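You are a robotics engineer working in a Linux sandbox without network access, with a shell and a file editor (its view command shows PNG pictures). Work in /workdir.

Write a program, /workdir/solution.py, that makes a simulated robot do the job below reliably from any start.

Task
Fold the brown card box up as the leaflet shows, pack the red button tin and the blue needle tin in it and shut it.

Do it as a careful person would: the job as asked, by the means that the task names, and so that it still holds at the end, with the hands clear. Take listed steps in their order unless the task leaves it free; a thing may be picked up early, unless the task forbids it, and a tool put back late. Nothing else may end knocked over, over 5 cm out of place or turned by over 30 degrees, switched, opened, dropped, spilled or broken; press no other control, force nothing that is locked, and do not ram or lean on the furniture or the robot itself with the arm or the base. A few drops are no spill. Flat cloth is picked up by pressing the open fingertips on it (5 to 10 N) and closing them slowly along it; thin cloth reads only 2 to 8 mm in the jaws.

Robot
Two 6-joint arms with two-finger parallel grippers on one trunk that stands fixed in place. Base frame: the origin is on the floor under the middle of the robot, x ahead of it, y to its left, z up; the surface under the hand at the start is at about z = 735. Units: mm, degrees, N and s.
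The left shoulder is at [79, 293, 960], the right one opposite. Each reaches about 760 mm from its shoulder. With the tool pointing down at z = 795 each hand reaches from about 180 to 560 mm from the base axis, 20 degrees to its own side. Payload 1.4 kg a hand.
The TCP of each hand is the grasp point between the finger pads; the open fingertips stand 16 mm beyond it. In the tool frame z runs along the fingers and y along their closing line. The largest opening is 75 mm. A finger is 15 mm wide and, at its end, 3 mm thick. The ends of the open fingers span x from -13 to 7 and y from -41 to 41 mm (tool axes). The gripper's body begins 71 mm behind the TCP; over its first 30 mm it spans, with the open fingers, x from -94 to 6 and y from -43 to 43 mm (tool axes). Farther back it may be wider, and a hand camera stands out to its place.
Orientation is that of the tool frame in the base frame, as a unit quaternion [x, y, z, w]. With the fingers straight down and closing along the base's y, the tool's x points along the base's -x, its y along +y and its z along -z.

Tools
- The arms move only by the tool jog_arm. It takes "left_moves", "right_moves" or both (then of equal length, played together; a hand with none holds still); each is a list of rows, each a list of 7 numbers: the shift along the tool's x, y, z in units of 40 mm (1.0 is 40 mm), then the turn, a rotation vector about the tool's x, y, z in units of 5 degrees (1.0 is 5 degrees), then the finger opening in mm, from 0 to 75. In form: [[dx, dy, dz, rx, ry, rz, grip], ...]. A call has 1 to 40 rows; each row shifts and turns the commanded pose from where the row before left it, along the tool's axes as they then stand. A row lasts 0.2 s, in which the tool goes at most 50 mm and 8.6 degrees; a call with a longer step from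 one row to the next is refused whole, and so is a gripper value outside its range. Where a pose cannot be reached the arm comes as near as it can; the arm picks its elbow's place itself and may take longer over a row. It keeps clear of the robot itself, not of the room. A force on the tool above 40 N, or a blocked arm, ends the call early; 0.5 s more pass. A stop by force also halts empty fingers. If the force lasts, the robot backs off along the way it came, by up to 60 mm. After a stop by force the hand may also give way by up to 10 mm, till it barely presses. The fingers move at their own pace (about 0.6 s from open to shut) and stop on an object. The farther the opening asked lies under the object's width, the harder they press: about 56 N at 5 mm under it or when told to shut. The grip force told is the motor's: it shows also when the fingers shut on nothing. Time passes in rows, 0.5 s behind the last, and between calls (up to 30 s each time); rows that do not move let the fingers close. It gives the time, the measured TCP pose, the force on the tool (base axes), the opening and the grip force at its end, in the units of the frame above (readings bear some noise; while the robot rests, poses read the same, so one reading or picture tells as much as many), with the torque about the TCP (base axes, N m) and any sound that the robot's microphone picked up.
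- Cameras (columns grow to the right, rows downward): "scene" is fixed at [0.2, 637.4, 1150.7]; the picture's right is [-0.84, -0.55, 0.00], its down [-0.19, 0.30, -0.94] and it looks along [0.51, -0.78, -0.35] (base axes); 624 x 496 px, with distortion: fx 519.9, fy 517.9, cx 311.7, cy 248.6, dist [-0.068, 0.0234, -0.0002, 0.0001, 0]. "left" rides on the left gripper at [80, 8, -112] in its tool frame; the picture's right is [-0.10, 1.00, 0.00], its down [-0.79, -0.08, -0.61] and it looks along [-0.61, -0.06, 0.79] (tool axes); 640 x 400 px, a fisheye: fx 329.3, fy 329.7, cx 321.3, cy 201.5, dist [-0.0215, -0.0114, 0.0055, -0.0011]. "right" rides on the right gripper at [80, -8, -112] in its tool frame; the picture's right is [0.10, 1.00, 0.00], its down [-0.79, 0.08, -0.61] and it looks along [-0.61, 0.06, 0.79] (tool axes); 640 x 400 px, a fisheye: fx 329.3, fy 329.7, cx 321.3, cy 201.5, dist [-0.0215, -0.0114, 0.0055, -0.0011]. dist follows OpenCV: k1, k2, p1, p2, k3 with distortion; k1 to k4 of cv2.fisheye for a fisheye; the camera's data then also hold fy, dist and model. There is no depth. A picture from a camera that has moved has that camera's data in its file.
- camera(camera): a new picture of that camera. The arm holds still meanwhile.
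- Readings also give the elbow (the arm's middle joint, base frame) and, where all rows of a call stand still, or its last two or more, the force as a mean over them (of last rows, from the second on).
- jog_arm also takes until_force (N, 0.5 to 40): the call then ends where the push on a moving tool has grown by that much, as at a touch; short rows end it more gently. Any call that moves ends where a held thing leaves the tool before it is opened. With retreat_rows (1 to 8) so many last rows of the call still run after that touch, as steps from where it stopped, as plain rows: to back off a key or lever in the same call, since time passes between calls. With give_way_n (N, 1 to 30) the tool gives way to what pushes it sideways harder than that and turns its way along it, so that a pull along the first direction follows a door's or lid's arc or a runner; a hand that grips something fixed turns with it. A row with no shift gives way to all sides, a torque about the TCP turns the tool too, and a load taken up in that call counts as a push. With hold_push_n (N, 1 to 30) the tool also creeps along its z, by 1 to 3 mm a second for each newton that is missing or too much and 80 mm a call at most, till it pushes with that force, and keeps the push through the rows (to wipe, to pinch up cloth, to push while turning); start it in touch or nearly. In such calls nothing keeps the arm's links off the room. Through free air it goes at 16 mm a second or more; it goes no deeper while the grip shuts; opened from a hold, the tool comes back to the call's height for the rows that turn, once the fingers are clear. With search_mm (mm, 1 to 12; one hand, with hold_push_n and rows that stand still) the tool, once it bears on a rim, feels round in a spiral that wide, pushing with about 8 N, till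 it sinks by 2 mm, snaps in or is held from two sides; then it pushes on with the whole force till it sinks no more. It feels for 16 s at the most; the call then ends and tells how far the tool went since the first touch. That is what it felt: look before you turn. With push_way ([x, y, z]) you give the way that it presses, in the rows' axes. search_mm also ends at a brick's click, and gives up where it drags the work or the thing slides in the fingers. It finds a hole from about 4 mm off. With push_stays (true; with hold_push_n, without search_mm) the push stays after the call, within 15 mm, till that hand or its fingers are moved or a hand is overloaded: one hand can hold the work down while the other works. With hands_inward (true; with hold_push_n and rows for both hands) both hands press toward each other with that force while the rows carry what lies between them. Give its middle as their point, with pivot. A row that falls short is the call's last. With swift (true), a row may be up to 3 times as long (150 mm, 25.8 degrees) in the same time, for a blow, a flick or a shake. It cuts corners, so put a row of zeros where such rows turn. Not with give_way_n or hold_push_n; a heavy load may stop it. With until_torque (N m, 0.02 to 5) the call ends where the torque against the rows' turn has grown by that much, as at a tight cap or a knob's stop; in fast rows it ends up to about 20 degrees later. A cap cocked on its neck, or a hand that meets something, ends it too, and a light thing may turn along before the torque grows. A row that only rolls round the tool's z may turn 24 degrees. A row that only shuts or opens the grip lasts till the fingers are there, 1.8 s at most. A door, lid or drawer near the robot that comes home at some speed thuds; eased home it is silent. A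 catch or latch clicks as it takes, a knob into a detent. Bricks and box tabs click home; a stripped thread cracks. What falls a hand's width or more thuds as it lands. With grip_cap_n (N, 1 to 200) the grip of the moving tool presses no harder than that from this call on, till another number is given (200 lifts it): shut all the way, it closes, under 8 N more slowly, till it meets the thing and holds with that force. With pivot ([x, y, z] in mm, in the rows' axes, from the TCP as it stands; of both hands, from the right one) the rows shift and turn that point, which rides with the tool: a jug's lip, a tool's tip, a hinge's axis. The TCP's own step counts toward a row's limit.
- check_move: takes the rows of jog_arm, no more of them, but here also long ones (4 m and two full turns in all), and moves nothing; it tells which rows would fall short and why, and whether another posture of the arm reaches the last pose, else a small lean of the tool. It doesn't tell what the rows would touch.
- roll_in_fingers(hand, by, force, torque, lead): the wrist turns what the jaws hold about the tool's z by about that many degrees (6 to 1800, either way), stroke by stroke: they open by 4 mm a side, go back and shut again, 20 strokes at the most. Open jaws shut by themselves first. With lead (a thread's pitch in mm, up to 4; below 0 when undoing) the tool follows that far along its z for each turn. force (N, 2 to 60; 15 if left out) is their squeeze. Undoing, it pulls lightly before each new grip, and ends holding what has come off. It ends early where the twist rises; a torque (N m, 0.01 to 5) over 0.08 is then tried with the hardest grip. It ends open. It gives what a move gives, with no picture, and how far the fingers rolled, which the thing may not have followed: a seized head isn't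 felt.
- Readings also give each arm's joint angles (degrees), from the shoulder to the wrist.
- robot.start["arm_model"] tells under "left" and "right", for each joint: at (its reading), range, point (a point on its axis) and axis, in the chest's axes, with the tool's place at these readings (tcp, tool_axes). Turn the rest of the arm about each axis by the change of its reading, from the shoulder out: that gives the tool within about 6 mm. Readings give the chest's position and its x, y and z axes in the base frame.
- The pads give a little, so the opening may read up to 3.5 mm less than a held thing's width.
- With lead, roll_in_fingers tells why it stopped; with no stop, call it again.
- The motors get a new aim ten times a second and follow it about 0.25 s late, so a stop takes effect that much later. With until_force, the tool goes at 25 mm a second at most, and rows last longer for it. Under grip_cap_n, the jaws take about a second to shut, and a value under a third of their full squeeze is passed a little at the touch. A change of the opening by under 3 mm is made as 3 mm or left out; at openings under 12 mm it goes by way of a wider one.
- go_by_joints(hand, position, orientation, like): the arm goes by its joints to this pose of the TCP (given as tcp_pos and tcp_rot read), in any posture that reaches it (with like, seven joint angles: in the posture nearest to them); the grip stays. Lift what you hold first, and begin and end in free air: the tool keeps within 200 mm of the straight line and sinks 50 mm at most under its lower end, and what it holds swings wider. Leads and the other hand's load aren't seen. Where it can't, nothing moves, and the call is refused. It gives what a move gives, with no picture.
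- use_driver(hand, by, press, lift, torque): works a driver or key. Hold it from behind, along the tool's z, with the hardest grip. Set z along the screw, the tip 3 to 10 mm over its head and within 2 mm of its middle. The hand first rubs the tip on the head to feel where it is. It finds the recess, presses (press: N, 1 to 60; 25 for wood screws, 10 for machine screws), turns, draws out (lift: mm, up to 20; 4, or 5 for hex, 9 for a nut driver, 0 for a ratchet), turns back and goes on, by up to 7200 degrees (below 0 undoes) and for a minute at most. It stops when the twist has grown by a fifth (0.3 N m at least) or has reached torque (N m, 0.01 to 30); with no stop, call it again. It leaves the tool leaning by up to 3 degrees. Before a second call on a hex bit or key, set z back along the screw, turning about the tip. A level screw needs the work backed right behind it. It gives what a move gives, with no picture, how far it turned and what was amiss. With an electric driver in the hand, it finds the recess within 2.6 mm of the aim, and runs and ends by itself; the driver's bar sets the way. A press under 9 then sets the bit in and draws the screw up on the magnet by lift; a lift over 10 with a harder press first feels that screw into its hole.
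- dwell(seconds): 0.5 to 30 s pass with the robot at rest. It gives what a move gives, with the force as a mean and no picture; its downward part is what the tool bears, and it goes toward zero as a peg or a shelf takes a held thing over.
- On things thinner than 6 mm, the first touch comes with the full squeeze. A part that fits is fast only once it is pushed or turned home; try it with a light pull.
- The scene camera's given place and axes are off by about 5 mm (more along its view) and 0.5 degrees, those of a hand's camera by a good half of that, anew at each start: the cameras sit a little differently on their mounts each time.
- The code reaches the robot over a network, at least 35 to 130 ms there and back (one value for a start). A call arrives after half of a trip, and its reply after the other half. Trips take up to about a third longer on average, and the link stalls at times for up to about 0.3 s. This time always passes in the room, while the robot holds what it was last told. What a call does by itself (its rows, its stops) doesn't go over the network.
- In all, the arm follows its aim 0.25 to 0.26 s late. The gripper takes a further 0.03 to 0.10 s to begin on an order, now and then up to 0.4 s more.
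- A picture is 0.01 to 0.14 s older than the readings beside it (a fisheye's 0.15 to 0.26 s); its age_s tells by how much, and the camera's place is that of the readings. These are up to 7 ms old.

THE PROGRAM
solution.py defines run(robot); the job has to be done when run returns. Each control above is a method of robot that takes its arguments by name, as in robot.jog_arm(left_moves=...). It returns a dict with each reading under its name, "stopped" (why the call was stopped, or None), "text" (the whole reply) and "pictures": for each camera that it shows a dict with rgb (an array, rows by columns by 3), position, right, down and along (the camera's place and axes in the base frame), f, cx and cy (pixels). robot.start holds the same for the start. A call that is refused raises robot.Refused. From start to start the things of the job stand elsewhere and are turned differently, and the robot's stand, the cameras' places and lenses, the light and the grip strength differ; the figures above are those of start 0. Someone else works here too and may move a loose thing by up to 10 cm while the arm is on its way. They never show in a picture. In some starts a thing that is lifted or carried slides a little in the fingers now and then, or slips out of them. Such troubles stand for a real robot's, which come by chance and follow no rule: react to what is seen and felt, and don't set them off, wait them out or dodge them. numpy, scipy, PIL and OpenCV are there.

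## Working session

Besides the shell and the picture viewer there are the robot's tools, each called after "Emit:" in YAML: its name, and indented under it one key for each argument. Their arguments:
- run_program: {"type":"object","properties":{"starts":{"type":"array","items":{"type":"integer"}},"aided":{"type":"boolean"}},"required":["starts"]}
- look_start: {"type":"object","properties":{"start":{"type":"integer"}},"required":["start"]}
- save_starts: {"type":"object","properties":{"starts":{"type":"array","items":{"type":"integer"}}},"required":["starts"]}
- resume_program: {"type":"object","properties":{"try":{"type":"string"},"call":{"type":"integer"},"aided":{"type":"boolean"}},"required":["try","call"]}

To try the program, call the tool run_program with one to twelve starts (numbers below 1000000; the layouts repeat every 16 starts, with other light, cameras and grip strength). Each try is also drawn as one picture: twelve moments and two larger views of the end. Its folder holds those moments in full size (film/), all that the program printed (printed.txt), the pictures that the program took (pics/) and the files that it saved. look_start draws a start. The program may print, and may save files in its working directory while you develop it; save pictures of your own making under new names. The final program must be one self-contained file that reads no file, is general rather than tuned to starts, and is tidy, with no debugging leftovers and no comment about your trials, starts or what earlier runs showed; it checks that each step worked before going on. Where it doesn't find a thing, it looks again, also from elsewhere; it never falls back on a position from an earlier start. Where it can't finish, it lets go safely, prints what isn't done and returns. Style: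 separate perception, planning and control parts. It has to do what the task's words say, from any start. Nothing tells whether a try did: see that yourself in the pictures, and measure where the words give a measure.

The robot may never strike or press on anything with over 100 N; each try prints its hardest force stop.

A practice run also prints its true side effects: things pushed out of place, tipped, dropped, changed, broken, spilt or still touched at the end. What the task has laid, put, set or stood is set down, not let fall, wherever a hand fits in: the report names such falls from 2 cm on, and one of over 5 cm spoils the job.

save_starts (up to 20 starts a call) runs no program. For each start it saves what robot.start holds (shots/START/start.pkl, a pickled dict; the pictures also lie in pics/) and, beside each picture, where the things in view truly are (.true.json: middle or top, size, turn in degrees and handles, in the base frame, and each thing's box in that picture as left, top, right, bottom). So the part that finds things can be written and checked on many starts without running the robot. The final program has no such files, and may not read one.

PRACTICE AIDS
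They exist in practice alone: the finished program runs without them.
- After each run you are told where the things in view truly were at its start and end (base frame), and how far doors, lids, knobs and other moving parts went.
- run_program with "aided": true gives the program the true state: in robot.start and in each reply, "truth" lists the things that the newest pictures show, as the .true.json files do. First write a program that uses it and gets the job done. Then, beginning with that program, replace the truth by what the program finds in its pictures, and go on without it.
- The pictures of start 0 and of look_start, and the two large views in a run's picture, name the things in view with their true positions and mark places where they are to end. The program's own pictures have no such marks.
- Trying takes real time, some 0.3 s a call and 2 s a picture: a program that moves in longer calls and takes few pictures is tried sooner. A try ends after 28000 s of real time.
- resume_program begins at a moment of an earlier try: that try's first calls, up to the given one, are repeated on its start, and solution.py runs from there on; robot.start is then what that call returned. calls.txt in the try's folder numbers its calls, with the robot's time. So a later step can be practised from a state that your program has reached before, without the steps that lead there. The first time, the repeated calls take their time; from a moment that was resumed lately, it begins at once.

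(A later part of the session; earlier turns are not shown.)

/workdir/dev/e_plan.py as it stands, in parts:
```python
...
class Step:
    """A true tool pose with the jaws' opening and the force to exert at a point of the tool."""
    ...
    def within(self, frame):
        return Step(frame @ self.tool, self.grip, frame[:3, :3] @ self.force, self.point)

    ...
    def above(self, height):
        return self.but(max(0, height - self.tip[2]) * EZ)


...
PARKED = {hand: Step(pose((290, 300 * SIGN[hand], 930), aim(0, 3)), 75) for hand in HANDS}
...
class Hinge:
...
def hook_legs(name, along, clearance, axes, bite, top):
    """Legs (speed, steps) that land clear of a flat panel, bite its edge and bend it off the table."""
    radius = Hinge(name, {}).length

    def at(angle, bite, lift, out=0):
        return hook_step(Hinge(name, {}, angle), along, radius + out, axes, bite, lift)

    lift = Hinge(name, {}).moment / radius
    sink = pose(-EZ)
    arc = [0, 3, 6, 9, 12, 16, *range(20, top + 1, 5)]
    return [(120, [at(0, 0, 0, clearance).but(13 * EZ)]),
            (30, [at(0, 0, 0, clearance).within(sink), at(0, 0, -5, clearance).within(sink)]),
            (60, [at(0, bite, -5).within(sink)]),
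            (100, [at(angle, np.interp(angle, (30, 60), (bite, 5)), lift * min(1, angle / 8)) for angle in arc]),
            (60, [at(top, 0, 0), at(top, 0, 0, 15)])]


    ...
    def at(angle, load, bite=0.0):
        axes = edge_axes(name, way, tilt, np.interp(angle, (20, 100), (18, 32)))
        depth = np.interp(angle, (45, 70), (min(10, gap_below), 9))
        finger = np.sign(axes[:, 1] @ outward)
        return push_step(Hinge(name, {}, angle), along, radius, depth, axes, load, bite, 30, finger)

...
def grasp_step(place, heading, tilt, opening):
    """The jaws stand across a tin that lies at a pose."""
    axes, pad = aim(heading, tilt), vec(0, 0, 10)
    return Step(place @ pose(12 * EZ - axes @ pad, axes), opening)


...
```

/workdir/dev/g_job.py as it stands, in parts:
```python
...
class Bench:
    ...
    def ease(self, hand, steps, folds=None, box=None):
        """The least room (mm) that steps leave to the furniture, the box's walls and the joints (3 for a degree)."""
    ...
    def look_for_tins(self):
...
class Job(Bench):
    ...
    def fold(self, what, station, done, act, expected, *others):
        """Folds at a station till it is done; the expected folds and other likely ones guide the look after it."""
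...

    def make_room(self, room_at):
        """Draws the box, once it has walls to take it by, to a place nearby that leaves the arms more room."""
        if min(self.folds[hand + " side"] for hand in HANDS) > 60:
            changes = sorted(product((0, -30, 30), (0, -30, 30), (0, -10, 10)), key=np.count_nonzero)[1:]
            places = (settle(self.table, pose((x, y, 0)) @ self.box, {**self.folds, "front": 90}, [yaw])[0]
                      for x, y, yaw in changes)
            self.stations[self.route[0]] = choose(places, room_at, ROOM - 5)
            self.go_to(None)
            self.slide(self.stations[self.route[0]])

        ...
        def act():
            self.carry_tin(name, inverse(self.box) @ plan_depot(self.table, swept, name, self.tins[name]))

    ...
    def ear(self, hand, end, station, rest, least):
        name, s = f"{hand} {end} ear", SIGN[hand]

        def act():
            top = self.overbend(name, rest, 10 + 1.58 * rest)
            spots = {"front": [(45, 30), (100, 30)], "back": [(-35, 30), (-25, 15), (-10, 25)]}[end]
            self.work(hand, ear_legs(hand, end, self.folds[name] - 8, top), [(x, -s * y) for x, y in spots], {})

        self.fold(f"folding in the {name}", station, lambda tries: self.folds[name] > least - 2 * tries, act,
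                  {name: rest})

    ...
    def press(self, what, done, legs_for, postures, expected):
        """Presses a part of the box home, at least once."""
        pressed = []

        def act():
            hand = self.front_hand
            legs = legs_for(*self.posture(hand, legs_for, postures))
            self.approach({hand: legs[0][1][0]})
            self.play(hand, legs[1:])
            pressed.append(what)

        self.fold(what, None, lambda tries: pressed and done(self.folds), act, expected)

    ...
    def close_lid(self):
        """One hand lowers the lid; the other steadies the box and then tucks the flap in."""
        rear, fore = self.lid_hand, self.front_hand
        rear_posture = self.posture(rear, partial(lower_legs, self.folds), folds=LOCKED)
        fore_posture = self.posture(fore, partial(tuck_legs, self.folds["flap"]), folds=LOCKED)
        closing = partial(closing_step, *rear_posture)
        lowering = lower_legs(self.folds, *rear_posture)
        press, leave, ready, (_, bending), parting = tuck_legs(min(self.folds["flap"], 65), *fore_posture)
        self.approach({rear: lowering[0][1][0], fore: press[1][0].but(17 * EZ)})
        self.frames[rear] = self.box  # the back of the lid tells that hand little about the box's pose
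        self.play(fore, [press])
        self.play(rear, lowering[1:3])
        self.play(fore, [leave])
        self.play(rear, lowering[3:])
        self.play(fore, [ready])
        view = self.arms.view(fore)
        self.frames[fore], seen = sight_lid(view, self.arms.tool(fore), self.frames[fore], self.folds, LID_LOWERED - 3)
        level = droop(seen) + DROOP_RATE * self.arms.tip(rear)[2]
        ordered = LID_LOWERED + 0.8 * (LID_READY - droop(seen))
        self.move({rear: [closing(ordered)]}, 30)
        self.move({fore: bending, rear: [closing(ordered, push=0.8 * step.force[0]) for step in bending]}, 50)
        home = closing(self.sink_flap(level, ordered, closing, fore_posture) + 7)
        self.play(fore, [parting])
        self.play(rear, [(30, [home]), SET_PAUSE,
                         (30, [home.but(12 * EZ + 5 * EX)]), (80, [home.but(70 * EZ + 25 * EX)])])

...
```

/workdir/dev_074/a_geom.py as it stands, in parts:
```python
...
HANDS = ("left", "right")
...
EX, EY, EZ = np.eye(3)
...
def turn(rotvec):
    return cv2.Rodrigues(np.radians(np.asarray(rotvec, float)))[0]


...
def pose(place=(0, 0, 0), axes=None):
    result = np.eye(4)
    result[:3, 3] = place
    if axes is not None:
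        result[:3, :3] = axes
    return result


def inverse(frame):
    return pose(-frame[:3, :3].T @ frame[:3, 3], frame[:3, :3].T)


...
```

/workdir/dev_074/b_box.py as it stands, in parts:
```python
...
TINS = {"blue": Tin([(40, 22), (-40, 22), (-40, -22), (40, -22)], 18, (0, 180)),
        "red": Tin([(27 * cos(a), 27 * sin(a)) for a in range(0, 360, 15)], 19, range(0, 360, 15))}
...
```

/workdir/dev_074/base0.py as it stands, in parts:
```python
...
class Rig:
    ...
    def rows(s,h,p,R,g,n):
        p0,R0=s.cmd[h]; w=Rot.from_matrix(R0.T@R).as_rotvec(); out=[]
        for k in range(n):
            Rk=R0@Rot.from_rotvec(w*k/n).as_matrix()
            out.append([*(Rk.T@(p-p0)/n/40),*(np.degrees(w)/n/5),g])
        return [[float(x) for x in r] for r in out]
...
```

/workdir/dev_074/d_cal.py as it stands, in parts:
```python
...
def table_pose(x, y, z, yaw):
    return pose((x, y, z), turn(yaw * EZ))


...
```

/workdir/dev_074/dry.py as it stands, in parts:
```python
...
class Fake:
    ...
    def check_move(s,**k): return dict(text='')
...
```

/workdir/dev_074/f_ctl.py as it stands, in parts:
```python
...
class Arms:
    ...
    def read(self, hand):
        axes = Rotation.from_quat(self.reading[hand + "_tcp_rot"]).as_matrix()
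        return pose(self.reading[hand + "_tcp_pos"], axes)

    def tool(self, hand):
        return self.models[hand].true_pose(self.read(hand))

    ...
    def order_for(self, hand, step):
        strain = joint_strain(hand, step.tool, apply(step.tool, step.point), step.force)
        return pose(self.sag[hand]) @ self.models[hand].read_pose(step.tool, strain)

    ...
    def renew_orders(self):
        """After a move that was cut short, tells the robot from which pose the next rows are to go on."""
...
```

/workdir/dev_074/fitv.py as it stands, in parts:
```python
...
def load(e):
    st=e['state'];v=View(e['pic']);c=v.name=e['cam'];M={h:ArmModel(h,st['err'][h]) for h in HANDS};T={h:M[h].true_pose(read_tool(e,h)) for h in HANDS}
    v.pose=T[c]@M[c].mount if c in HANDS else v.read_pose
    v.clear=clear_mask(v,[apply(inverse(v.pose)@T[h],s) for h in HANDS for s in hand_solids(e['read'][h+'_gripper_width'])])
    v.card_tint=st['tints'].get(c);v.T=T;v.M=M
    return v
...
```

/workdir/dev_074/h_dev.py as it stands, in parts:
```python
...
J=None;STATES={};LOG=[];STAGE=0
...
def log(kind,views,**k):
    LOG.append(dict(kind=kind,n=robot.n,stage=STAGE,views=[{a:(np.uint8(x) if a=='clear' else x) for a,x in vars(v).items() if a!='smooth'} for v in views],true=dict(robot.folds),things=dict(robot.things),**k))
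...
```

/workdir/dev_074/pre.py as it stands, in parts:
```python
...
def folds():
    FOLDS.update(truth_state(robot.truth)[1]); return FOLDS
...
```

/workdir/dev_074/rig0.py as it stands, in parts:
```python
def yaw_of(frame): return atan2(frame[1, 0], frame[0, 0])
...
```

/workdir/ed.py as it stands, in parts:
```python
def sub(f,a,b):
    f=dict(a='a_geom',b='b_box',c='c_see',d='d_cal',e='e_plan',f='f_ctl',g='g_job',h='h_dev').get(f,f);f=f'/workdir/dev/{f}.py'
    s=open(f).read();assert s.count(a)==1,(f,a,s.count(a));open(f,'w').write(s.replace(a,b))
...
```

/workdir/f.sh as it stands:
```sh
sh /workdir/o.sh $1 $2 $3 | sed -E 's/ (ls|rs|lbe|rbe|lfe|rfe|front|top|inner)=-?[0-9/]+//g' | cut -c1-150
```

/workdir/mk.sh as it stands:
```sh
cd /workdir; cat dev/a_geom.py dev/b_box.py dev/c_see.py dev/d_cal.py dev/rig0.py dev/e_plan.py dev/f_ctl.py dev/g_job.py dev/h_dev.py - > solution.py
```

```bash
cd /workdir; awk '{n=($1~/^[0-9]+$/)?$1:(($2~/^[0-9]+$/)?$2:n)} n+0>=520&&n+0<=580' runs/075_start66/out.txt | tr -s " " | sed -E 's/ (ls|rs|lbe|rbe|lfe|rfe|front|top|inner|lw|rw)=-?[0-9/]+//g' | grep -v " red " | cut -c1-170; echo; grep -n "not in the jaws" runs/075_start65/out.txt; grep -B9 -A9 "not in the jaws" runs/075_start65/out.txt | tr -s " " | sed -E 's/ (ls|rs|lbe|rbe|lfe|rfe|front|top|inner|lw|rw)=-?[0-9/]+//g' | grep -v " red " | cut -c1-170
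```

```text
 520 l [-12. 32.5 9. ] e[0.7 1. 1.5] F[-3 -3 2] 
LOOK 526 t869 [406 55 y-67]<413 67 y-65> q0.67 flap=58/66
 tin 526 blue [ 298. -265.] y114 fit 0.84 ([313.0, -250.0, 744.0], 117.0, 0)
 tin 533 blue [ 296. -261.] y114 fit 1.84 ([313.0, -250.0, 744.0], 117.0, 0)
TINS 533
 carry blue [387. 31.3 736.4]
 tin 538 blue [ 292. -261.] y116 fit 0.90 ([313.0, -250.0, 744.0], 117.0, 0)
!! 543 ['stopped in row 4 (right hand): the force on the tool passed its limit at 45 N (the readings are from after the stop); the commanded pose is now the me']
packing the blue tin: a move fell short (stopped in row 4 (right hand): the force on the tool passed its limit at 45 N (the readings are from after the stop); the command
LOOK 556 t899 [405 55 y-67]<413 67 y-65> q0.69 flap=52/66
 tin 556 blue [ 352. -249.] y112 fit 1.28 ([369.0, -235.0, 744.0], 115.0, 0)
 tin 563 blue [ 352. -246.] y121 fit 2.21 ([369.0, -235.0, 744.0], 115.0, 0)
TINS 563
 carry blue [385.6 31.1 736.4]
 tin 568 blue [ 347. -245.] y114 fit 0.88 ([369.0, -235.0, 744.0], 115.0, 0)
 haul [ 347. -245. 767.] [ 302. -184. 767.] [ 283. -126. 767.] [273. -62. 767.] [275. 16. 767.]
 locate 575 l [-2.2 -3.7 0.5 0.5] 127/221
 576 r [ 14.3 -27.1 16.5] e[ 0.8 -0.1 1. ] F[ 2 -2 2] w43.4/23.4N 
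 577 r [ 13.6 -26.9 7.8] e[0.1 0.1 0.3] F[ 3 -4 0] 

334:packing the blue tin: the blue tin is not in the jaws
 578 l [-13.9 29.7 5.5] e[-1.1 -1.8 -2. ] F[ 2 1 -2] 
LOOK 584 t937 [405 59 y-68]<410 66 y-67> q0.65
 tin 584 blue [ 383. -314.] y109 fit 1.27 ([393.0, -298.0, 744.0], -69.0, 0)
 tin 591 blue [ 383. -309.] y114 fit 2.37 ([393.0, -298.0, 744.0], -69.0, 0)
TINS 591
 carry blue [385. 35.6 735.5]
 tin 596 blue [ 378. -306.] y109 fit 0.87 ([393.0, -298.0, 744.0], -69.0, 0)
packing the blue tin: the blue tin is not in the jaws
LOOK 613 t971 [405 59 y-68]<410 66 y-67> q0.66
 tin 613 blue [ 367. -381.] y109 fit 0.83 ([378.0, -367.0, 744.0], -69.0, 0)
 tin 620 blue [ 367. -378.] y112 fit 1.76 ([378.0, -367.0, 744.0], -69.0, 0)
TINS 620
 carry blue [384.8 35.6 735.5]
 tin 625 blue [ 361. -374.] y111 fit 0.88 ([378.0, -367.0, 744.0], -69.0, 0)
 haul [ 361. -374. 766.] [ 310. -279. 766.] [ 291. -182. 766.] [272. -80. 766.] [274. 22. 766.]
```

```bash
cd /workdir; grep -B28 -A3 "has not gone in" runs/075_start61/out.txt | tr -s " " | sed -E 's/ (ls|rs|lbe|rbe|lfe|rfe|front|top|inner)=-?[0-9/]+//g' | grep -v " tin " | cut -c1-190
```

```text
 locate 588 l [-1.3 -2.9 -0.3 0.1] 165/265
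 589 r [ 14.5 -26.3 16.6] e[2.1 0.7 0.9] F[0 0 0] w43.2/20.7N 
 590 r [ 15.6 -26.5 5.6] e[ 3.2 0.5 -2.1] F[-1 1 -1] 
LOOK 596 t1023 [404 58 y-68]<406 55 y-68> q0.68 flap=53/63
TINS 603
 locate 610 r [ 0.8 6.2 0.2 -1.5] 43/103
 locate 611 l [ 3.3 4.1 -3.9 -0.5] 122/229
 612 l [-68. 2.2 51.5] e[3.5 2.2 2.5] F[ 0 1 12] <411 49 736 y-69 t0>
 613 r [ 50.2 -0.4 152.7] e[-1. -0.4 0.3] F[2 5 0] back=91 lid=19
 614 r [33.7 1.3 92.4] e[-1.3 1.3 2.8] F[ 0 -1 3] lid=49
 615 l [-114.1 3.7 60. ] e[ 1.4 3.7 -1. ] F[ 2 2 -2] 
 616 r [29.7 1.3 84.9] e[-0.2 1.3 2.5] F[ 1 -2 3] lid=56
 617 l [-111.4 1.2 97.4] e[ 0.1 1.2 -1.6] F[-1 0 -3] 
SIGHT 618 droop 59/57 back=88/91 flap=53/63 [ 9.1 2.4 -1.8]
 619 r [25.5 1.2 76.2] e[-0.5 1.2 1.4] F[ 0 -4 3] lid=65
 620 l [-54.9 -0.2 78.2] e[ 2. -0.2 1.4] F[-4 -2 2] r [26.7 1. 73.2] e[ 0.6 1. -1.6] F[ 2 -4 2] <412 48 736 y-69 t0> back=87 flap=114 lid=72
 621 l [-59.3 2.9 56.6] e[4.8 2.9 3.6] F[-1 -1 3] r [25.3 1. 70.3] e[1.3 1. 0. ] F[ 3 -1 2] flap=109 lid=74
 622 l [-60.3 2.4 55.3] e[3.9 2.4 2.3] F[-2 0 0] r [20.4 0.9 68.3] e[-1.5 0.9 5.4] F[ 5 -3 8] <411 50 736 y-69 t0> back=91 flap=113 lid=71
 623 l [-58.6 2.2 53.9] e[1.5 2.2 0.9] F[-4 -2 0] r [17.8 1.3 67.2] e[-3.3 1.3 9.3] F[5 0 9] <410 53 736 y-68 t0> flap=118
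 624 l [-54.7 2. 54. ] e[1.5 2. 1. ] F[-4 -1 0] r [15.7 1.8 67.2] e[-5.4 1.8 8.6] F[ 5 -1 6] <410 55 736 y-68 t0> flap=127 lid=73
 625 l [-51.3 2.1 54.3] e[0.8 2.1 1.3] F[-5 -2 0] r [14.4 1.4 66.1] e[-6.3 1.4 9.7] F[ 4 -2 7] <409 55 736 y-68 t0> flap=133
 626 l [-52.9 2. 52.8] e[-0.8 2. -0.2] F[-4 -1 -1] r [13.1 1.1 64.6] e[-7.4 1.1 13.2] F[ 7 -2 11] <409 56 736 y-68 t0>
 627 l [-53.9 2. 51.7] e[-1.8 2. -1.3] F[-4 -1 0] r [12.6 1.3 64.3] e[-7.8 1.3 12.3] F[ 6 -4 9] <409 57 736 y-68 t0> flap=131 lid=75
 628 l [-54.2 2.1 51.5] e[-2.1 2.1 -1.5] F[-4 -2 -1] r [12.6 1.3 63.8] e[-7.7 1.3 14. ] F[ 6 -6 12] 
shutting the box: the flap has not gone in
LOOK 640 t1075 [408 45 y-72]<407 47 y-71> q0.64 back=52/51 lid=45/44 flap=75/76 rw=91/89
```

```bash
cd /workdir; cat > /tmp/w.py <<'E'
exec(open('/workdir/dev/off.py').read())
import glob
for d in sorted(glob.glob('runs/075_*'))+['runs/072_start47','runs/073_start47']:
    for e in pickle.load(open(d+'/log.pkl','rb')):
        if e['kind']=='lid': print(d[5:],e['n'],{k:round(e['true'][k],1) for k in('left wing','right wing','left side','right side','back','lid','flap') if k in e['true']})
E
python3 /tmp/w.py; sed -n 1,75p dev/b_box.py; ls runs/075_start61/pics | grep -v json | sed -n '1p;$p'; grep -A18 "has not gone in" runs/075_start61/out.txt | tr -s " " | sed -E 's/ (ls|rs|lbe|rbe|lfe|rfe|front|top|inner)=-?[0-9/]+//g' | grep -v " tin " | cut -c1-190
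```

```text
075_start51 625 {'left wing': 96.1, 'right wing': 89.2, 'left side': 90.1, 'right side': 90.3, 'back': 90.6, 'lid': 57.5, 'flap': 65.6}
075_start60 617 {'left wing': 95.8, 'right wing': 89.2, 'left side': 90.3, 'right side': 90.0, 'back': 90.6, 'lid': 56.6, 'flap': 63.1}
075_start61 618 {'left wing': 96.4, 'right wing': 89.0, 'left side': 89.9, 'right side': 89.4, 'back': 90.6, 'lid': 56.2, 'flap': 62.6}
075_start61 655 {'left wing': 96.0, 'right wing': 89.0, 'left side': 89.9, 'right side': 89.4, 'back': 83.0, 'lid': 63.8, 'flap': 76.2}
075_start62 581 {'left wing': 96.9, 'right wing': 88.9, 'left side': 89.9, 'right side': 89.5, 'back': 90.6, 'lid': 57.5, 'flap': 63.0}
075_start64 582 {'left wing': 97.5, 'right wing': 89.5, 'left side': 90.5, 'right side': 90.2, 'back': 90.6, 'lid': 57.3, 'flap': 60.6}
075_start65 662 {'left wing': 94.7, 'right wing': 89.2, 'left side': 90.1, 'right side': 90.1, 'back': 90.6, 'lid': 53.8, 'flap': 60.6}
075_start66 605 {'left wing': 96.1, 'right wing': 88.9, 'left side': 90.3, 'right side': 90.1, 'back': 90.6, 'lid': 58.0, 'flap': 66.0}
072_start47 625 {'left wing': 95.7, 'right wing': 88.1, 'left side': 89.8, 'right side': 89.2, 'back': 90.6, 'lid': 55.1, 'flap': 64.6}
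073_start47 626 {'left wing': 95.9, 'right wing': 88.1, 'left side': 90.1, 'right side': 89.2, 'back': 83.2, 'lid': 64.3, 'flap': 58.2}
# ---------------------------------------------------------------------------
# Model of the box. Its frame lies in the middle of the floor panel, with x
# toward the lid, y toward the left side and z up.
# ---------------------------------------------------------------------------

TABLE_Z = 735.0
CARD = 3.0
HALF = 76.5
WALL = 49.0
TABS = 2
EAR_X = 73.2
LID_X = HALF + WALL
FLAP_X = 268.5
WING_Y = 71.4
TOP_X, INNER_X = -125.7, -132.7


class Panel:
    """A flat piece of the blank; its first edge is the crease to its parent."""

    def __init__(self, parent, outline):
        self.parent = parent
        self.outline = np.array(outline, float)
        corners = np.pad(self.outline, ((0, 0), (0, 1)))
        self.rim = np.linspace(corners, np.roll(corners, -1, 0), 5, axis=1).reshape(-1, 3)
        a, b = self.outline[:2]
        self.pivot = np.append((a + b) / 2, 0)
        self.outward = np.append(unit([b[1] - a[1], a[0] - b[0]]), 0)
        if self.outward[:2] @ (self.outline.mean(0) - a) < 0:
            self.outward *= -1
        self.axis = np.cross(self.outward, EZ)


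def make_panels():
    def both_halves(half):
        return [(half[0][0], -half[0][1])] + half + [(x, -y) for x, y in half[:0:-1]]

    panels = {
        "floor": Panel(None, both_halves([(-HALF, HALF), (HALF, HALF)])),
        "front": Panel("floor", both_halves([(-HALF, 76.0), (TOP_X, 76.0)])),
        "top": Panel("front", both_halves([(TOP_X, 73.5), (INNER_X, 73.5)])),
        "inner": Panel("top", both_halves([(INNER_X, 73.5), (-177.8, 70.5), (-177.8, 59), (-180.7, 56.5),
                                           (-180.7, 25), (-177.8, 22.5)])),
        "back": Panel("floor", both_halves([(HALF, 76.0), (LID_X, 76.0)])),
        "lid": Panel("back", both_halves([(LID_X, WING_Y), (FLAP_X, WING_Y)])),
        "flap": Panel("lid", both_halves([(FLAP_X, 67), (306, 55)])),
    }
    for hand, s in SIGN.items():
        outlines = {
            "side": ("floor", [(-EAR_X, HALF), (EAR_X, HALF), (EAR_X, 125.5), (-EAR_X, 125.5)]),
            "front ear": (hand + " side", [(-EAR_X, 79.3), (-EAR_X, 123.5), (-112, 123.5), (-132, 113.4),
                                           (-132, 79.3)]),
            "back ear": (hand + " side", [(EAR_X, 79.3), (EAR_X, 123.5), (109, 123.5), (127.5, 113.6),
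                                          (127.5, 79.3)]),
            "wing": ("lid", [(131, WING_Y), (259.5, WING_Y), (243.5, 112.4), (175, 112.4), (155, 101.8), (141, 91),
                             (133, 80)]),
        }
        for name, (parent, outline) in outlines.items():
            panels[f"{hand} {name}"] = Panel(parent, [(x, s * y) for x, y in outline])
    return panels


PANELS = make_panels()
LOCKED = {"front": 90, "top": 85, "inner": 95,
          **{f"{hand} {name}": 90 for hand in HANDS for name in ("side", "front ear")}}


def curl(folds):
    """How far the front wall's inner half has been rolled over."""
    return folds["top"] + folds["inner"]


def is_locked(folds):
    """A rolled-over front wall stays upright only when it is locked; it then holds the front ears and the sides."""
    return folds["front"] > 76 and curl(folds) > 90
000_left.png
743_right.png
shutting the box: the flap has not gone in
LOOK 640 t1075 [408 45 y-72]<407 47 y-71> q0.64 back=52/51 lid=45/44 flap=75/76 rw=91/89
 locate 647 r [ 1.4 -4. -2.3 0.7] 68/86
 locate 648 l [-1.7 -1.4 -1.8 -0.6] 157/265
 649 l [-68.3 0.7 50.5] e[3.2 0.7 1.5] F[-2 0 11] <409 44 736 y-71 t0> back=51 lid=44
 650 r [39.2 -0.1 93. ] e[ 1.2 -0.1 0.2] F[0 1 1] back=81 flap=76 lid=54
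 651 r [36.1 -0.5 89.3] e[ 1.1 -0.5 -0.2] F[ 1 -1 2] lid=59
 652 l [-114.8 2.7 60.4] e[ 0.7 2.7 -0.6] F[ 1 1 -2] 
 653 r [30. -0.5 82.6] e[ 0.1 -0.5 0.2] F[-1 0 2] back=83 lid=64
 654 l [-112. 2.1 97.7] e[-0.5 2.1 -1.3] F[ 0 0 -3] 
SIGHT 655 droop 57/57 back=88/83 flap=79/76 [ 4.7 0.7 -0.9]
 656 r [25.5 -0.5 72.3] e[ 0.1 -0.5 -1.1] F[ 2 -6 2] back=85 lid=72
 657 l [-54.2 -0.1 79.9] e[ 2.6 -0.1 3.2] F[-5 -2 2] r [24. -0.6 73. ] e[-1.4 -0.6 -0.5] F[1 0 2] <409 43 736 y-71 t0> flap=112
 658 l [-57. 2. 65.3] e[5.1 2. 4.9] F[-2 -2 2] r [21. -0.5 70. ] e[-2.5 -0.5 1.1] F[1 2 1] <411 40 736 y-72 t0> flap=107 lid=76
 659 l [-59.9 1.9 56.9] e[4.1 1.9 3.4] F[0 0 2] r [18.6 -0.6 65.2] e[-3. -0.6 3.8] F[1 0 3] back=87 flap=104 lid=79
 660 l [-60.7 1.5 56. ] e[3.4 1.5 3. ] F[-2 0 0] r [16.8 -0.9 59.5] e[-3.7 -0.9 5.7] F[2 0 4] lid=82
 661 l [-62. 0.9 54.7] e[2.1 0.9 1.7] F[-2 0 0] r [16.5 -1. 55.9] e[-3.8 -1. 6.8] F[4 0 8] lid=85
```

```bash
cd /workdir; for s in 60 65 62 64; do echo == $s; grep -A30 "^SIGHT" runs/075_start$s/out.txt | tail -n +4 | tr -s " " | sed -E 's/ (ls|rs|lbe|rbe|lfe|rfe|front|top|inner|lw|rw)=-?[0-9/]+//g; s/l \[[^F]*F\[[^]]*\] r/r/' | grep -v " tin \|^real\|^DONE" | cut -c1-130; done
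```

```text
== 60
 620 r [23.7 -1.1 72.7] e[-0.3 -1.1 2.2] F[ 2 -1 3] lid=71
 621 r [20.7 -0.9 64.7] e[-0.8 -0.9 4.4] F[ 4 -1 5] back=91 flap=106 lid=75
 622 r [19.7 -0.7 62.4] e[-1.2 -0.7 4.6] F[ 5 -5 6] <403 53 736 y-69 t0> lid=77
 623 l [-102.8 2. 77.9] e[ 1.3 2. -0.1] F[ 2 2 -3] <402 54 736 y-69 t0> flap=97
 624 r [21.4 -0.2 50.5] e[ 1.1 -0.2 0.3] F[ 0 -4 3] back=87 flap=88 lid=91
 626 r [24.7 0.7 60.3] e[-0.6 0.7 -1.9] F[ 0 -1 -2] 
 627 r [ 45.9 0.7 118. ] e[ 0.6 0.7 -2.2] F[ 0 0 -1] 
LOOK 633 t1001 [412 55 y-69]<402 54 y-69> q0.85 back=88/87 lid=93/92 flap=62/88
 locate 639 l [ 8.8 -1.2 -2.8 -0.2] 52/88
 640 l [-61.2 -0.6 47.6] e[-1.2 -0.6 -2.9] F[-2 -1 2] flap=85 lid=95
 642 l [-60.2 -0. 56.2] e[-0.2 -0. -2.3] F[ 0 1 -1] <402 55 736 y-69 t0>
LOOK 648 t1030 [412 54 y-68]<402 55 y-69> q0.89 back=86/88 lid=94/95
== 65
 665 r [22.1 -0.7 66.8] e[-0.8 -0.7 0.1] F[2 3 2] flap=92 lid=79
 666 r [19.9 -0.7 59.2] e[-1. -0.7 2.8] F[ 3 -5 4] lid=85
 667 r [19.2 -0.2 56.8] e[-1.3 -0.2 2.4] F[2 1 4] lid=87
 668 l [-102.4 1.1 78.3] e[1.7 1.1 0.2] F[ 1 1 -2] 
 669 r [21.3 0.1 46.4] e[ 1. 0.1 -0.3] F[ 0 -5 4] flap=85 lid=95
 671 r [25.1 -0.4 56.1] e[-0.2 -0.4 -2.6] F[-1 0 -2] 
 672 r [ 44.6 0. 114.4] e[-0.7 0. -2.3] F[-1 0 -2] 
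LOOK 678 t1056 [410 55 y-68]<413 60 y-67> q0.79 back=85/88 lid=97/95 flap=61/85
 locate 684 l [ 1.3 -1.5 -3.2 -0.8] 89/111
 685 l [-60.7 -0.1 51.2] e[-0.7 -0.1 0.7] F[0 0 8] 
 687 l [-60.2 -1. 57.6] e[-0.2 -1. -0.9] F[ 0 0 -2] 
LOOK 693 t1086 [409 52 y-68]<413 60 y-67> q0.90 back=86/88 lid=94/95
== 62
 584 r [24.7 -2.1 65.2] e[ 1.5 -2.1 -2.2] F[ 2 -4 2] <414 32 736 y-71 t0> flap=93 lid=84
 585 r [22.6 -2.1 60.5] e[ 1.2 -2.1 0.6] F[ 3 -5 4] back=88
 586 l [-104. 1.3 76.9] e[ 0.1 1.3 -1.1] F[ 2 3 -2] <413 33 736 y-71 t0> lid=85
 587 r [22.3 -1.2 53.6] e[ 1.7 -1.2 -1.5] F[ 1 -3 1] flap=88 lid=91
 589 r [25.8 -1.8 62.6] e[ 0.2 -1.8 -4.5] F[-1 -1 -2] 
 590 r [ 46.6 0.2 121.4] e[ 1. 0.2 -3.6] F[0 5 0] 
LOOK 596 t963 [414 50 y-69]<413 33 y-71> q0.83 back=88/87 lid=93/91 flap=60/88
 locate 602 l [ 9.1 1. -5.1 -0.3] 55/119
 603 l [-64.8 -2.6 51.9] e[-4.8 -2.6 1.4] F[-2 -2 14] flap=87 lid=93
 605 l [-62.1 0.2 57.1] e[-2.1 0.2 -1.4] F[ 2 2 -1] 
LOOK 611 t996 [414 48 y-68]<413 33 y-71> q0.90 back=86/87 lid=94/93
== 64
 585 r [25.4 0.8 65.7] e[ 1.8 0.8 -3.3] F[3 0 0] <420 45 736 y-69 t0> flap=98 lid=85
 586 r [23.7 0.5 59.5] e[ 2.1 0.5 -2. ] F[4 2 2] <421 44 736 y-69 t0> flap=96
 587 l [-102.8 1.3 77.6] e[ 1.3 1.3 -0.4] F[ 2 2 -2] <419 47 736 y-69 t0> flap=91
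 588 r [21.8 0.3 53.5] e[ 1.3 0.3 -0.4] F[ 1 -5 3] flap=89 lid=90
 590 r [25.3 2. 63.1] e[-0.2 2. -2.8] F[-1 4 -2] 
 591 r [ 45.3 2.2 120.3] e[-0.2 2.2 -3.6] F[-1 -1 -2] 
LOOK 597 t958 [416 49 y-70]<419 47 y-69> q0.82 back=87/87 lid=94/90 flap=59/89
 locate 603 l [-0.1 1.4 -2.5 -0.6] 69/111
 604 l [-61. -1.9 51.2] e[-1. -1.9 0.7] F[-1 -2 10] back=87 flap=87 lid=93
 606 l [-60. -0.5 56.5] e[ 0. -0.5 -2. ] F[ 0 0 -2] 
LOOK 612 t991 [415 47 y-69]<419 47 y-69> q0.86 back=86/87 lid=94/93
```

```bash
cd /workdir; for s in 51 52; do grep dwell runs/074_start$s/calls.txt | awk '{printf "%s(%d) ",$1,$2}'; echo; done; cat > /tmp/sh.py <<'E'
import re,glob,collections
C=collections.Counter();N=0
for f in sorted(glob.glob('runs/067_*/out.txt')+glob.glob('runs/075_*/out.txt')):
    import pickle
    S=pickle.load(open(f.replace('out.txt','states.pkl'),'rb'))
    last=max(k for k in S if k!='table');j=S[last]['job']
    print(f[5:16],{''.join(w[0] for w in k.split()) if ' ' in k else k:v for k,v in j['landings'].items() if v not in(7,4)},{''.join(w[0] for w in k.split()) if ' ' in k else k:round(v) for k,v in j['bent'].items() if round(v) not in (166,146,160,165,108)})
E
python3 /tmp/sh.py; sed -n 150,304p dev/c_see.py
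```

```text
250(302) 463(556) 674(807) 991(1048) 1352(1312) 1369(1349) 1465(1504) 1498(1555) 1531(1609) 1564(1660) 1604(1726) 1636(1778) 1667(1826) 1687(1869) 1717(1934) 1747(1997) 1765(2037) 1783(2078) 1801(2118) 
76(115) 109(175) 141(231) 158(265) 190(317) 207(354) 303(504) 335(553) 353(586) 386(639) 419(686) 452(739) 485(797) 525(866) 544(902) 564(943) 648(1071) 664(1106) 
067_start38 {} {}
067_start39 {'front': 5.5} {}
067_start40 {'front': 5.5} {}
067_start41 {} {}
067_start42 {} {}
067_start43 {'front': 5.5} {}
067_start44 {'front': 5.5} {}
067_start45 {} {}
067_start46 {} {}
067_start47 {} {}
067_start48 {'rs': 8.5, 'front': 5.5} {}
067_start49 {} {}
075_start51 {'front': 5.5} {}
075_start60 {'front': 5.5} {}
075_start61 {'front': 5.5} {}
075_start62 {} {}
075_start63 {'front': 11.5} {'lbe': 130, 'rbe': 130}
075_start64 {} {}
075_start65 {'front': 5.5, 'rw': 8.5} {}
075_start66 {'front': 5.5} {}


def silhouette(view, camera, folds):
    """Ones where the picture should show card, for a camera pose in the box's frame."""
    mask = np.zeros(view.clear.shape, np.float32)
    for frame, panel in zip(stacked_frames(folds), PANELS.values()):
        cv2.fillPoly(mask, [np.int32(16 * view.project(camera, apply(frame, panel.rim)))], 1, shift=4)
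    return mask


def aim_by_silhouette(view, camera, reach=50):
    """Turns the camera till the flat blank's silhouette lies on the card in the picture."""
    seen = np.pad(evidence(view, "card"), reach)
    shift = vec(*cv2.minMaxLoc(cv2.matchTemplate(seen, silhouette(view, camera, {}), cv2.TM_CCORR))[3]) - reach
    return camera @ pose(axes=turn(np.degrees(vec(shift[1], -shift[0], 0) / view.focal[0])))


class EdgeSearch:
    """Scores, across each visible edge of the model, where the picture shows that edge."""

    def __init__(self, view, camera, folds, reach):
        self.view = view
        frames = stacked_frames(folds)
        own = frames[MARKS.panel]
        eye = camera[:3, 3]
        sight = unit(eye - carry(own, MARKS.point))
        facing = (own[:, :3, 2] * sight).sum(1)
        flat = MARKS.point + np.outer(np.sign(facing), EZ) * CARD / 2
        bent = np.array([abs(folds.get(name, 0.0)) for name in PANELS])[MARKS.panel]
        inset = np.where(facing > 0, CARD / 2 * np.tan(np.radians(np.minimum(bent, 120)) / 2), 0)
        flat -= MARKS.outward * (MARKS.crease * inset)[:, None]
        points = carry(own, flat)
        outward = carry(own, MARKS.outward, 0)
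        pixel = view.project(camera, points)
        along = unit(view.project(camera, points + carry(own, MARKS.along, 0)) - pixel)
        normal = along[:, ::-1] * (1, -1)
        scale = ((view.project(camera, points + outward) - pixel) * normal).sum(1)
        normal *= np.sign(scale)[:, None]
        far_face = view.project(camera, carry(own, flat * (1, 1, -1)))
        band = np.maximum(((far_face - pixel) * normal).sum(1), 0) * ~MARKS.crease
        keep = (np.abs(facing) > 0.15) & (~MARKS.crease | (bent > 35)) & (sample(view.clear, pixel) > 0.99)
        keep &= ~hidden_by_card(frames, eye, points) & (MARKS.crease | ~self.in_slit(frames, points + 4 * outward, own))
        self.panel, self.flat, self.crease = MARKS.panel[keep], flat[keep], MARKS.crease[keep]
        self.pixel, self.normal = pixel[keep], normal[keep]
        self.offsets = np.arange(-reach, reach + 1.0)
        self.score = np.zeros((keep.sum(), len(self.offsets)))
        if keep.any():
            self.score = self.scores(along[keep], np.minimum(band[keep], 12), reach)
        self.place = self.peaks()

    @staticmethod
    def in_slit(frames, beyond, own):
        """Edges that have a panel lying flush right beside them."""
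        flush = np.zeros(len(beyond), bool)
        for frame, panel in zip(frames, PANELS.values()):
            p = apply(inverse(frame), beyond)
            hull = panel.outline
            inside = (p[:, :2] > hull.min(0)).all(1) & (p[:, :2] < hull.max(0)).all(1) & (np.abs(p[:, 2]) < 4)
            other = np.array([q is not panel for q in PANELS.values()])[MARKS.panel]
            flush |= inside & other & (np.abs(own[:, :3, 2] @ frame[:3, 2]) > 0.95)
        return flush

    def scores(self, along, band, reach):
        """Fits card face, dark cut face and background to the colours at each offset."""
        window = np.arange(-5.0, 18.0)
        steps = np.arange(-reach + window[0], reach + window[-1] + 1)
        line = self.pixel[:, None] + steps[None, :, None] * self.normal[:, None]
        image = self.view.rgb.astype(np.float32)
        colours = np.mean([sample(image, line + k * along[:, None]) for k in (-2, 0, 2)], 0)
        strips = np.lib.stride_tricks.sliding_window_view(colours, len(window), 1)
        face = np.tile(1 / (1 + np.exp(2.2 * window)), (len(band), 1))
        beyond = 1 / (1 + np.exp(2.2 * (band[:, None] - window)))
        weight = (window <= band[:, None] + 5) * np.minimum(1, 3 / np.maximum(band, 1e-3)[:, None] + face + beyond)
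        weight /= weight.sum(1, keepdims=True)
        basis = np.stack([face + 0.25 * (1 - face - beyond), beyond], 2)
        weighted = basis * weight[..., None]
        solver = weighted @ np.linalg.inv(basis.transpose(0, 2, 1) @ weighted)
        fitted = strips @ solver[:, None]
        mean = strips @ weight[:, None, :, None]
        misfit = strips - fitted @ basis.transpose(0, 2, 1)[:, None]
        contrast = vec((1, 1, 1), (6, -6, 0), (0, 3, -3)) / 3

        def power(values):
            return (((contrast @ values) ** 2).sum(2) * weight[:, None]).sum(2)

        gain = np.maximum(power(strips - mean) - 1.5 * power(misfit), 0)
        strength = np.sqrt(gain) / (mean[..., 0].mean(2) + 10)
        red, yellow = np.moveaxis(tint(fitted[..., 0]) - self.view.table_tint, -1, 0)
        off_colour = ((red - red.clip(0.24, 0.42)) / 0.09) ** 2 + ((yellow - 0.85 * red) / 0.2) ** 2
        clear = sample(self.view.clear, self.pixel[:, None] + self.offsets[None, :, None] * self.normal[:, None])
        self.trust = np.exp(-0.5 * np.maximum(off_colour - 1, 0)) * clear
        return strength

    def peaks(self):
        """Keeps the local maxima of the scores and returns their places to a fraction of a pixel."""
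        s = self.score
        if not len(s):
            return s
        before, after = np.roll(s, 1, 1), np.roll(s, -1, 1)
        peak = (s > before) & (s >= after)
        peak[:, [0, -1]] = False
        place = self.offsets + 0.5 * (after - before) / np.maximum(2 * s - before - after, 1e-6) * peak
        self.score = peak * self.trust * s**2 / (s**2 + 0.07**2) * (s > 0.025)
        return place

    def predict(self, camera, frames):
        pixels = self.view.project(camera, carry(frames[self.panel], self.flat))
        return ((pixels - self.pixel) * self.normal).sum(1)

    def match(self, predicted, blur):
        """The likely offset of each edge near the predicted one, and how sure it is."""
        likely = self.score * np.exp(-0.5 * ((self.place - predicted[:, None]) / blur) ** 2)
        total = likely.sum(1)
        return (likely * self.place).sum(1) / (total + 1e-12), total / (total + 0.25)


def fit_edges(views, scene_for, spread, blurs):
    """Fits parameters to the edges in some views.

    scene_for(parameters) gives the cameras' poses in the box's frame and the
    folds. The prior is zero with the given spread, the search narrows through
    the blurs (pixels). Returns the parameters, the information that the
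    pictures give on them, and each view's search with the sureness of its edges.
    """
    prior = np.diag(vec(*spread) ** -2)
    x = np.zeros(len(prior))

    def predict(parameters):
        cameras, folds = scene_for(parameters)
        frames = stacked_frames(folds)
        return [s.predict(camera, frames) for s, camera in zip(searches, cameras)]

    for blur in blurs:
        cameras, folds = scene_for(x)
        searches = [EdgeSearch(v, camera, folds, int(3 * blur) + 3) for v, camera in zip(views, cameras)]
        origin, here = x.copy(), predict(x)
        slopes = [np.array(s).T for s in zip(*[[(b - a) / 0.05 for a, b in zip(here, predict(x + 0.05 * d))]
                                               for d in np.eye(len(x))])]
        for _ in range(6):
            information, pull = np.zeros_like(prior), -prior @ x
            for search, base, slope in zip(searches, here, slopes):
                predicted = base + slope @ (x - origin)
                found, search.sure = search.match(predicted, blur)
                search.miss = found - predicted
                weight = search.sure * np.where(search.crease, 0.2, 1) / (1 + 0.4 * blur) ** 2
                information += slope.T @ (slope * weight[:, None])
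                pull += slope.T @ (weight * search.miss)
            x = x + np.linalg.solve(information + prior, pull)
    return x, information, searches


def nudge(six):
    return pose(six[:3], turn(six[3:6]))
```

```bash
cd /workdir; cat ed.py
python3 - <<'E'
exec(open('/workdir/ed.py').read())
sub('e','''    """Legs (speed, steps) that land clear of a flat panel, bite its edge and bend it off the table."""''','''    """Legs (speed, steps) that land clear of a flat panel, bite its edge and bend it off the table.

    The fingertip sticks where it lands; as it eases off the table, it slides up to the edge.
    """''')
sub('e','''    arc = [0, 3, 6, 9, 12, 16, *range(20, top + 1, 5)]
''','''    easing = [at(0, bite, force).within(sink) for force in np.linspace(-5, 4, 8)]
    arc = [1.5, 3, 6, 9, 12, 16, *range(20, top + 1, 5)]
''')
sub('e','''            (60, [at(0, bite, -5).within(sink)]),
''','''            (60, easing),
''')
sub('g','''    def make_room(self, room_at):''','''    def fold_anyway(self, what, station, done, act, expected):
        """Folds at least once, for where the change is too small for the pictures to tell whether it is needed."""
        runs = []
        self.fold(what, station, lambda tries: runs and done(tries), lambda: runs.append(act()), expected)

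    def make_room(self, room_at):''')
sub('g','''        self.fold(f"folding in the {name}", station, lambda tries: self.folds[name] > least - 2 * tries, act,
                  {name: rest})''','''        self.fold_anyway(f"folding in the {name}", station, lambda tries: self.folds[name] > least - 2 * tries, act,
                         {name: rest})''')
sub('g','''        """Presses a part of the box home, at least once."""
        pressed = []

''','''        """Presses a part of the box home."""
''')
sub('g','''            pressed.append(what)

        self.fold(what, None, lambda tries: pressed and done(self.folds), act, expected)''','''
        self.fold_anyway(what, None, lambda tries: done(self.folds), act, expected)''')
sub('g','closing, fore_posture) + 7)','closing, fore_posture) + 5)')
E
grep -n "^TINS" -B22 -A6 dev/*.py | grep -v h_dev | cut -d- -f3- | head -50
python3 -c "
import pickle;S=pickle.load(open('runs/075_start51/states.pkl','rb'));print(sorted(k for k in S if k!='table')[:6])"
sh mk.sh <<'E'
RESUME='075_start51/24'
def main():
    A=J.arms
    for h in HANDS: A.ordered[h]=A.read(h);A.step[h]=Step(A.tool(h),75);A.cut_short.add(h)
    A.renew_orders();J.look_for_tins()
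    I=inverse(J.box)
    def ok(step):
        o={h:[(A.order_for(h,s),s.grip) for s in p] for h,p in {'right':[step.above(J.table.height+85),step],'left':[PARKED['left']]*2}.items()}
        return 'fall short' not in robot.r.check_move(**A.rows(o))['text']
    P=J.tins['blue']
    for place in (P,pose((-20,0,0))@P,table_pose(200,-260,P[2,3],90),table_pose(200,-166,P[2,3],0),table_pose(200,-260,P[2,3],0),table_pose(200,-100,P[2,3],45)):
        print('PLACE',place[:2,3],round(yaw_of(place)))
        for heading in TINS['blue'].turns:
          for lean in (0,10):
            out=[]
            for tilt in (-25,-5,5,25,45):
                s=grasp_step(place,heading,tilt,66);y=s.tool[:3,1];ax=np.cross(EZ,y*np.sign(y[0]))
                s=s.within(pose(s.tip,turn(lean*ax))@pose(-s.tip));b=s.within(I)
                out.append(f"{J.ease('right',[b,b.above(70)]):.0f}{'Y' if ok(s) else 'n'}")
            print(' ',heading,lean,*out)
E
```

```text
def sub(f,a,b):
    f=dict(a='a_geom',b='b_box',c='c_see',d='d_cal',e='e_plan',f='f_ctl',g='g_job',h='h_dev').get(f,f);f=f'/workdir/dev/{f}.py'
    s=open(f).read();assert s.count(a)==1,(f,a,s.count(a));open(f,'w').write(s.replace(a,b))
def between(f,a,z,b):
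    f=dict(a='a_geom',b='b_box',c='c_see',d='d_cal',e='e_plan',f='f_ctl',g='g_job',h='h_dev').get(f,f);f=f'/workdir/dev/{f}.py'
    s=open(f).read();assert s.count(a)==1,(f,a,s.count(a));i=s.index(a);j=s.index(z,i+1) if z else len(s);open(f,'w').write(s[:i]+b+s[j:])
    for name, panel in PANELS.items():
        if panel.parent:
            frames[name] = frames[panel.parent] @ about(panel.pivot, folds.get(name, 0.0) * panel.axis)
    return frames


def panel_solids(folds):
    """The corners of each panel's two faces."""
    return [apply(frame, [(x, y, z) for z in (-CARD / 2, CARD / 2) for x, y in PANELS[name].outline])
            for name, frame in panel_frames(folds).items()]


class Tin:
    """A tin's shape, about the middle of its bottom; the jaws take it across its y axis."""

    def __init__(self, outline, height, turns):
        self.solid = vec(*[(x, y, z) for z in (0, height) for x, y in outline])
        self.width = 2 * self.solid[:, 1].max()
        self.radius = np.linalg.norm(outline, axis=1).max()
        self.turns = turns  # the turns about the upright that leave it the same


40, -22), (40, -22)], 18, (0, 180)),
        "red": Tin([(27 * cos(a), 27 * sin(a)) for a in range(0, 360, 15)], 19, range(0, 360, 15))}


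# ---------------------------------------------------------------------------
# Perception
# ---------------------------------------------------------------------------
[24, 36, 37, 43, 50, 62]
```

Emit:
resume_program:
  try: "074_start51"
  call: 53
  aided: true

```text
start 51: the program ran to its end; ended at 103 s after 135 calls; force stops 0; side effects: none; picture: runs/076_start51/film.png
truly, at the start (base frame, mm): brown card box middle [453.0, -28.0, 736.0], turned -121.0 degrees; red button tin middle [614.0, 155.0, 744.0], turned -143.0 degrees; brown card box inside top [454.0, -29.0, 738.0], turned -121.0 degrees; blue needle tin middle [301.0, -177.0, 744.0], turned -105.0 degrees; brown card box right front ear middle [313.0, -61.0, 736.0], turned to -0.0 degrees (shut 90.0, open 0.0); brown card box right side middle [401.0, -114.0, 736.0], turned to -0.0 degrees (shut 90.0, open 0.0); brown card box front wall middle [366.0, 25.0, 736.0], turned to -0.0 degrees (shut 90.0, open 0.0); brown card box wall top middle [342.0, 39.0, 736.0], turned to -0.0 degrees (shut 90.0, open 0.0); brown card box inner wall middle [318.0, 53.0, 736.0], turned to 0.0 degrees (shut 90.0, open 0.0); brown card box right back ear middle [487.0, -166.0, 736.0], turned to 0.0 degrees (shut 90.0, open 0.0); brown card box back wall middle [539.0, -80.0, 736.0], turned to -0.0 degrees (shut 90.0, open 0.0); brown card box left front ear middle [417.0, 112.0, 736.0], turned to -0.0 degrees (shut 90.0, open 0.0); brown card box left side middle [505.0, 59.0, 736.0], turned to -0.0 degrees (shut 90.0, open 0.0); brown card box right lid wing middle [578.0, -209.0, 736.0], turned to 0.0 degrees (shut 90.0, open 0.0); brown card box left back ear middle [591.0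, 7.0, 736.0], turned to 0.0 degrees (shut 90.0, open 0.0); brown card box lid middle [622.0, -129.0, 736.0], turned to 0.0 degrees (shut 90.0, open 0.0)
truly, at the end (base frame, mm): brown card box middle [453.0, -28.0, 736.0], turned -121.0 degrees; red button tin middle [614.0, 155.0, 744.0], turned -143.0 degrees; brown card box inside top [454.0, -29.0, 738.0], turned -121.0 degrees; blue needle tin middle [221.0, -158.0, 744.0], turned -101.0 degrees; brown card box right side middle [401.0, -114.0, 736.0], turned to -0.0 degrees (shut 90.0, open 0.0); brown card box left front ear middle [417.0, 112.0, 736.0], turned to -0.0 degrees (shut 90.0, open 0.0); brown card box inner wall middle [318.0, 53.0, 736.0], turned to 0.0 degrees (shut 90.0, open 0.0); brown card box right front ear middle [313.0, -61.0, 736.0], turned to -0.0 degrees (shut 90.0, open 0.0); brown card box right back ear middle [487.0, -166.0, 736.0], turned to 0.0 degrees (shut 90.0, open 0.0); brown card box wall top middle [342.0, 39.0, 736.0], turned to -0.0 degrees (shut 90.0, open 0.0); brown card box front wall middle [366.0, 25.0, 736.0], turned to -0.0 degrees (shut 90.0, open 0.0); brown card box right lid wing middle [578.0, -209.0, 736.0], turned to 0.0 degrees (shut 90.0, open 0.0); brown card box left side middle [505.0, 59.0, 736.0], turned to -0.0 degrees (shut 90.0, open 0.0); brown card box back wall middle [539.0, -80.0, 736.0], turned to -0.0 degrees (shut 90.0, open 0.0); brown card box lid middle [622.0, -129.0, 736.0], turned to 0.0 degrees (shut 90.0, open 0.0)
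truly, parts that move: brown card box right front ear turns from 90 (shut) to 0 (open) degrees: -0 at the start, -0 to -0 on the way, -0 at the end; brown card box right side turns from 90 (shut) to 0 (open) degrees: -0 at the start, -0 to -0 on the way, -0 at the end; brown card box front wall turns from 90 (shut) to 0 (open) degrees: -0 at the start, -0 to -0 on the way, -0 at the end; brown card box wall top turns from 90 (shut) to 0 (open) degrees: -0 at the start, -0 to -0 on the way, -0 at the end; brown card box inner wall turns from 90 (shut) to 0 (open) degrees: 0 at the start, 0 to 0 on the way, 0 at the end; brown card box right back ear turns from 90 (shut) to 0 (open) degrees: 0 at the start, 0 to 0 on the way, 0 at the end; brown card box back wall turns from 90 (shut) to 0 (open) degrees: -0 at the start, -0 to -0 on the way, -0 at the end; brown card box left front ear turns from 90 (shut) to 0 (open) degrees: -0 at the start, -0 to -0 on the way, -0 at the end
```

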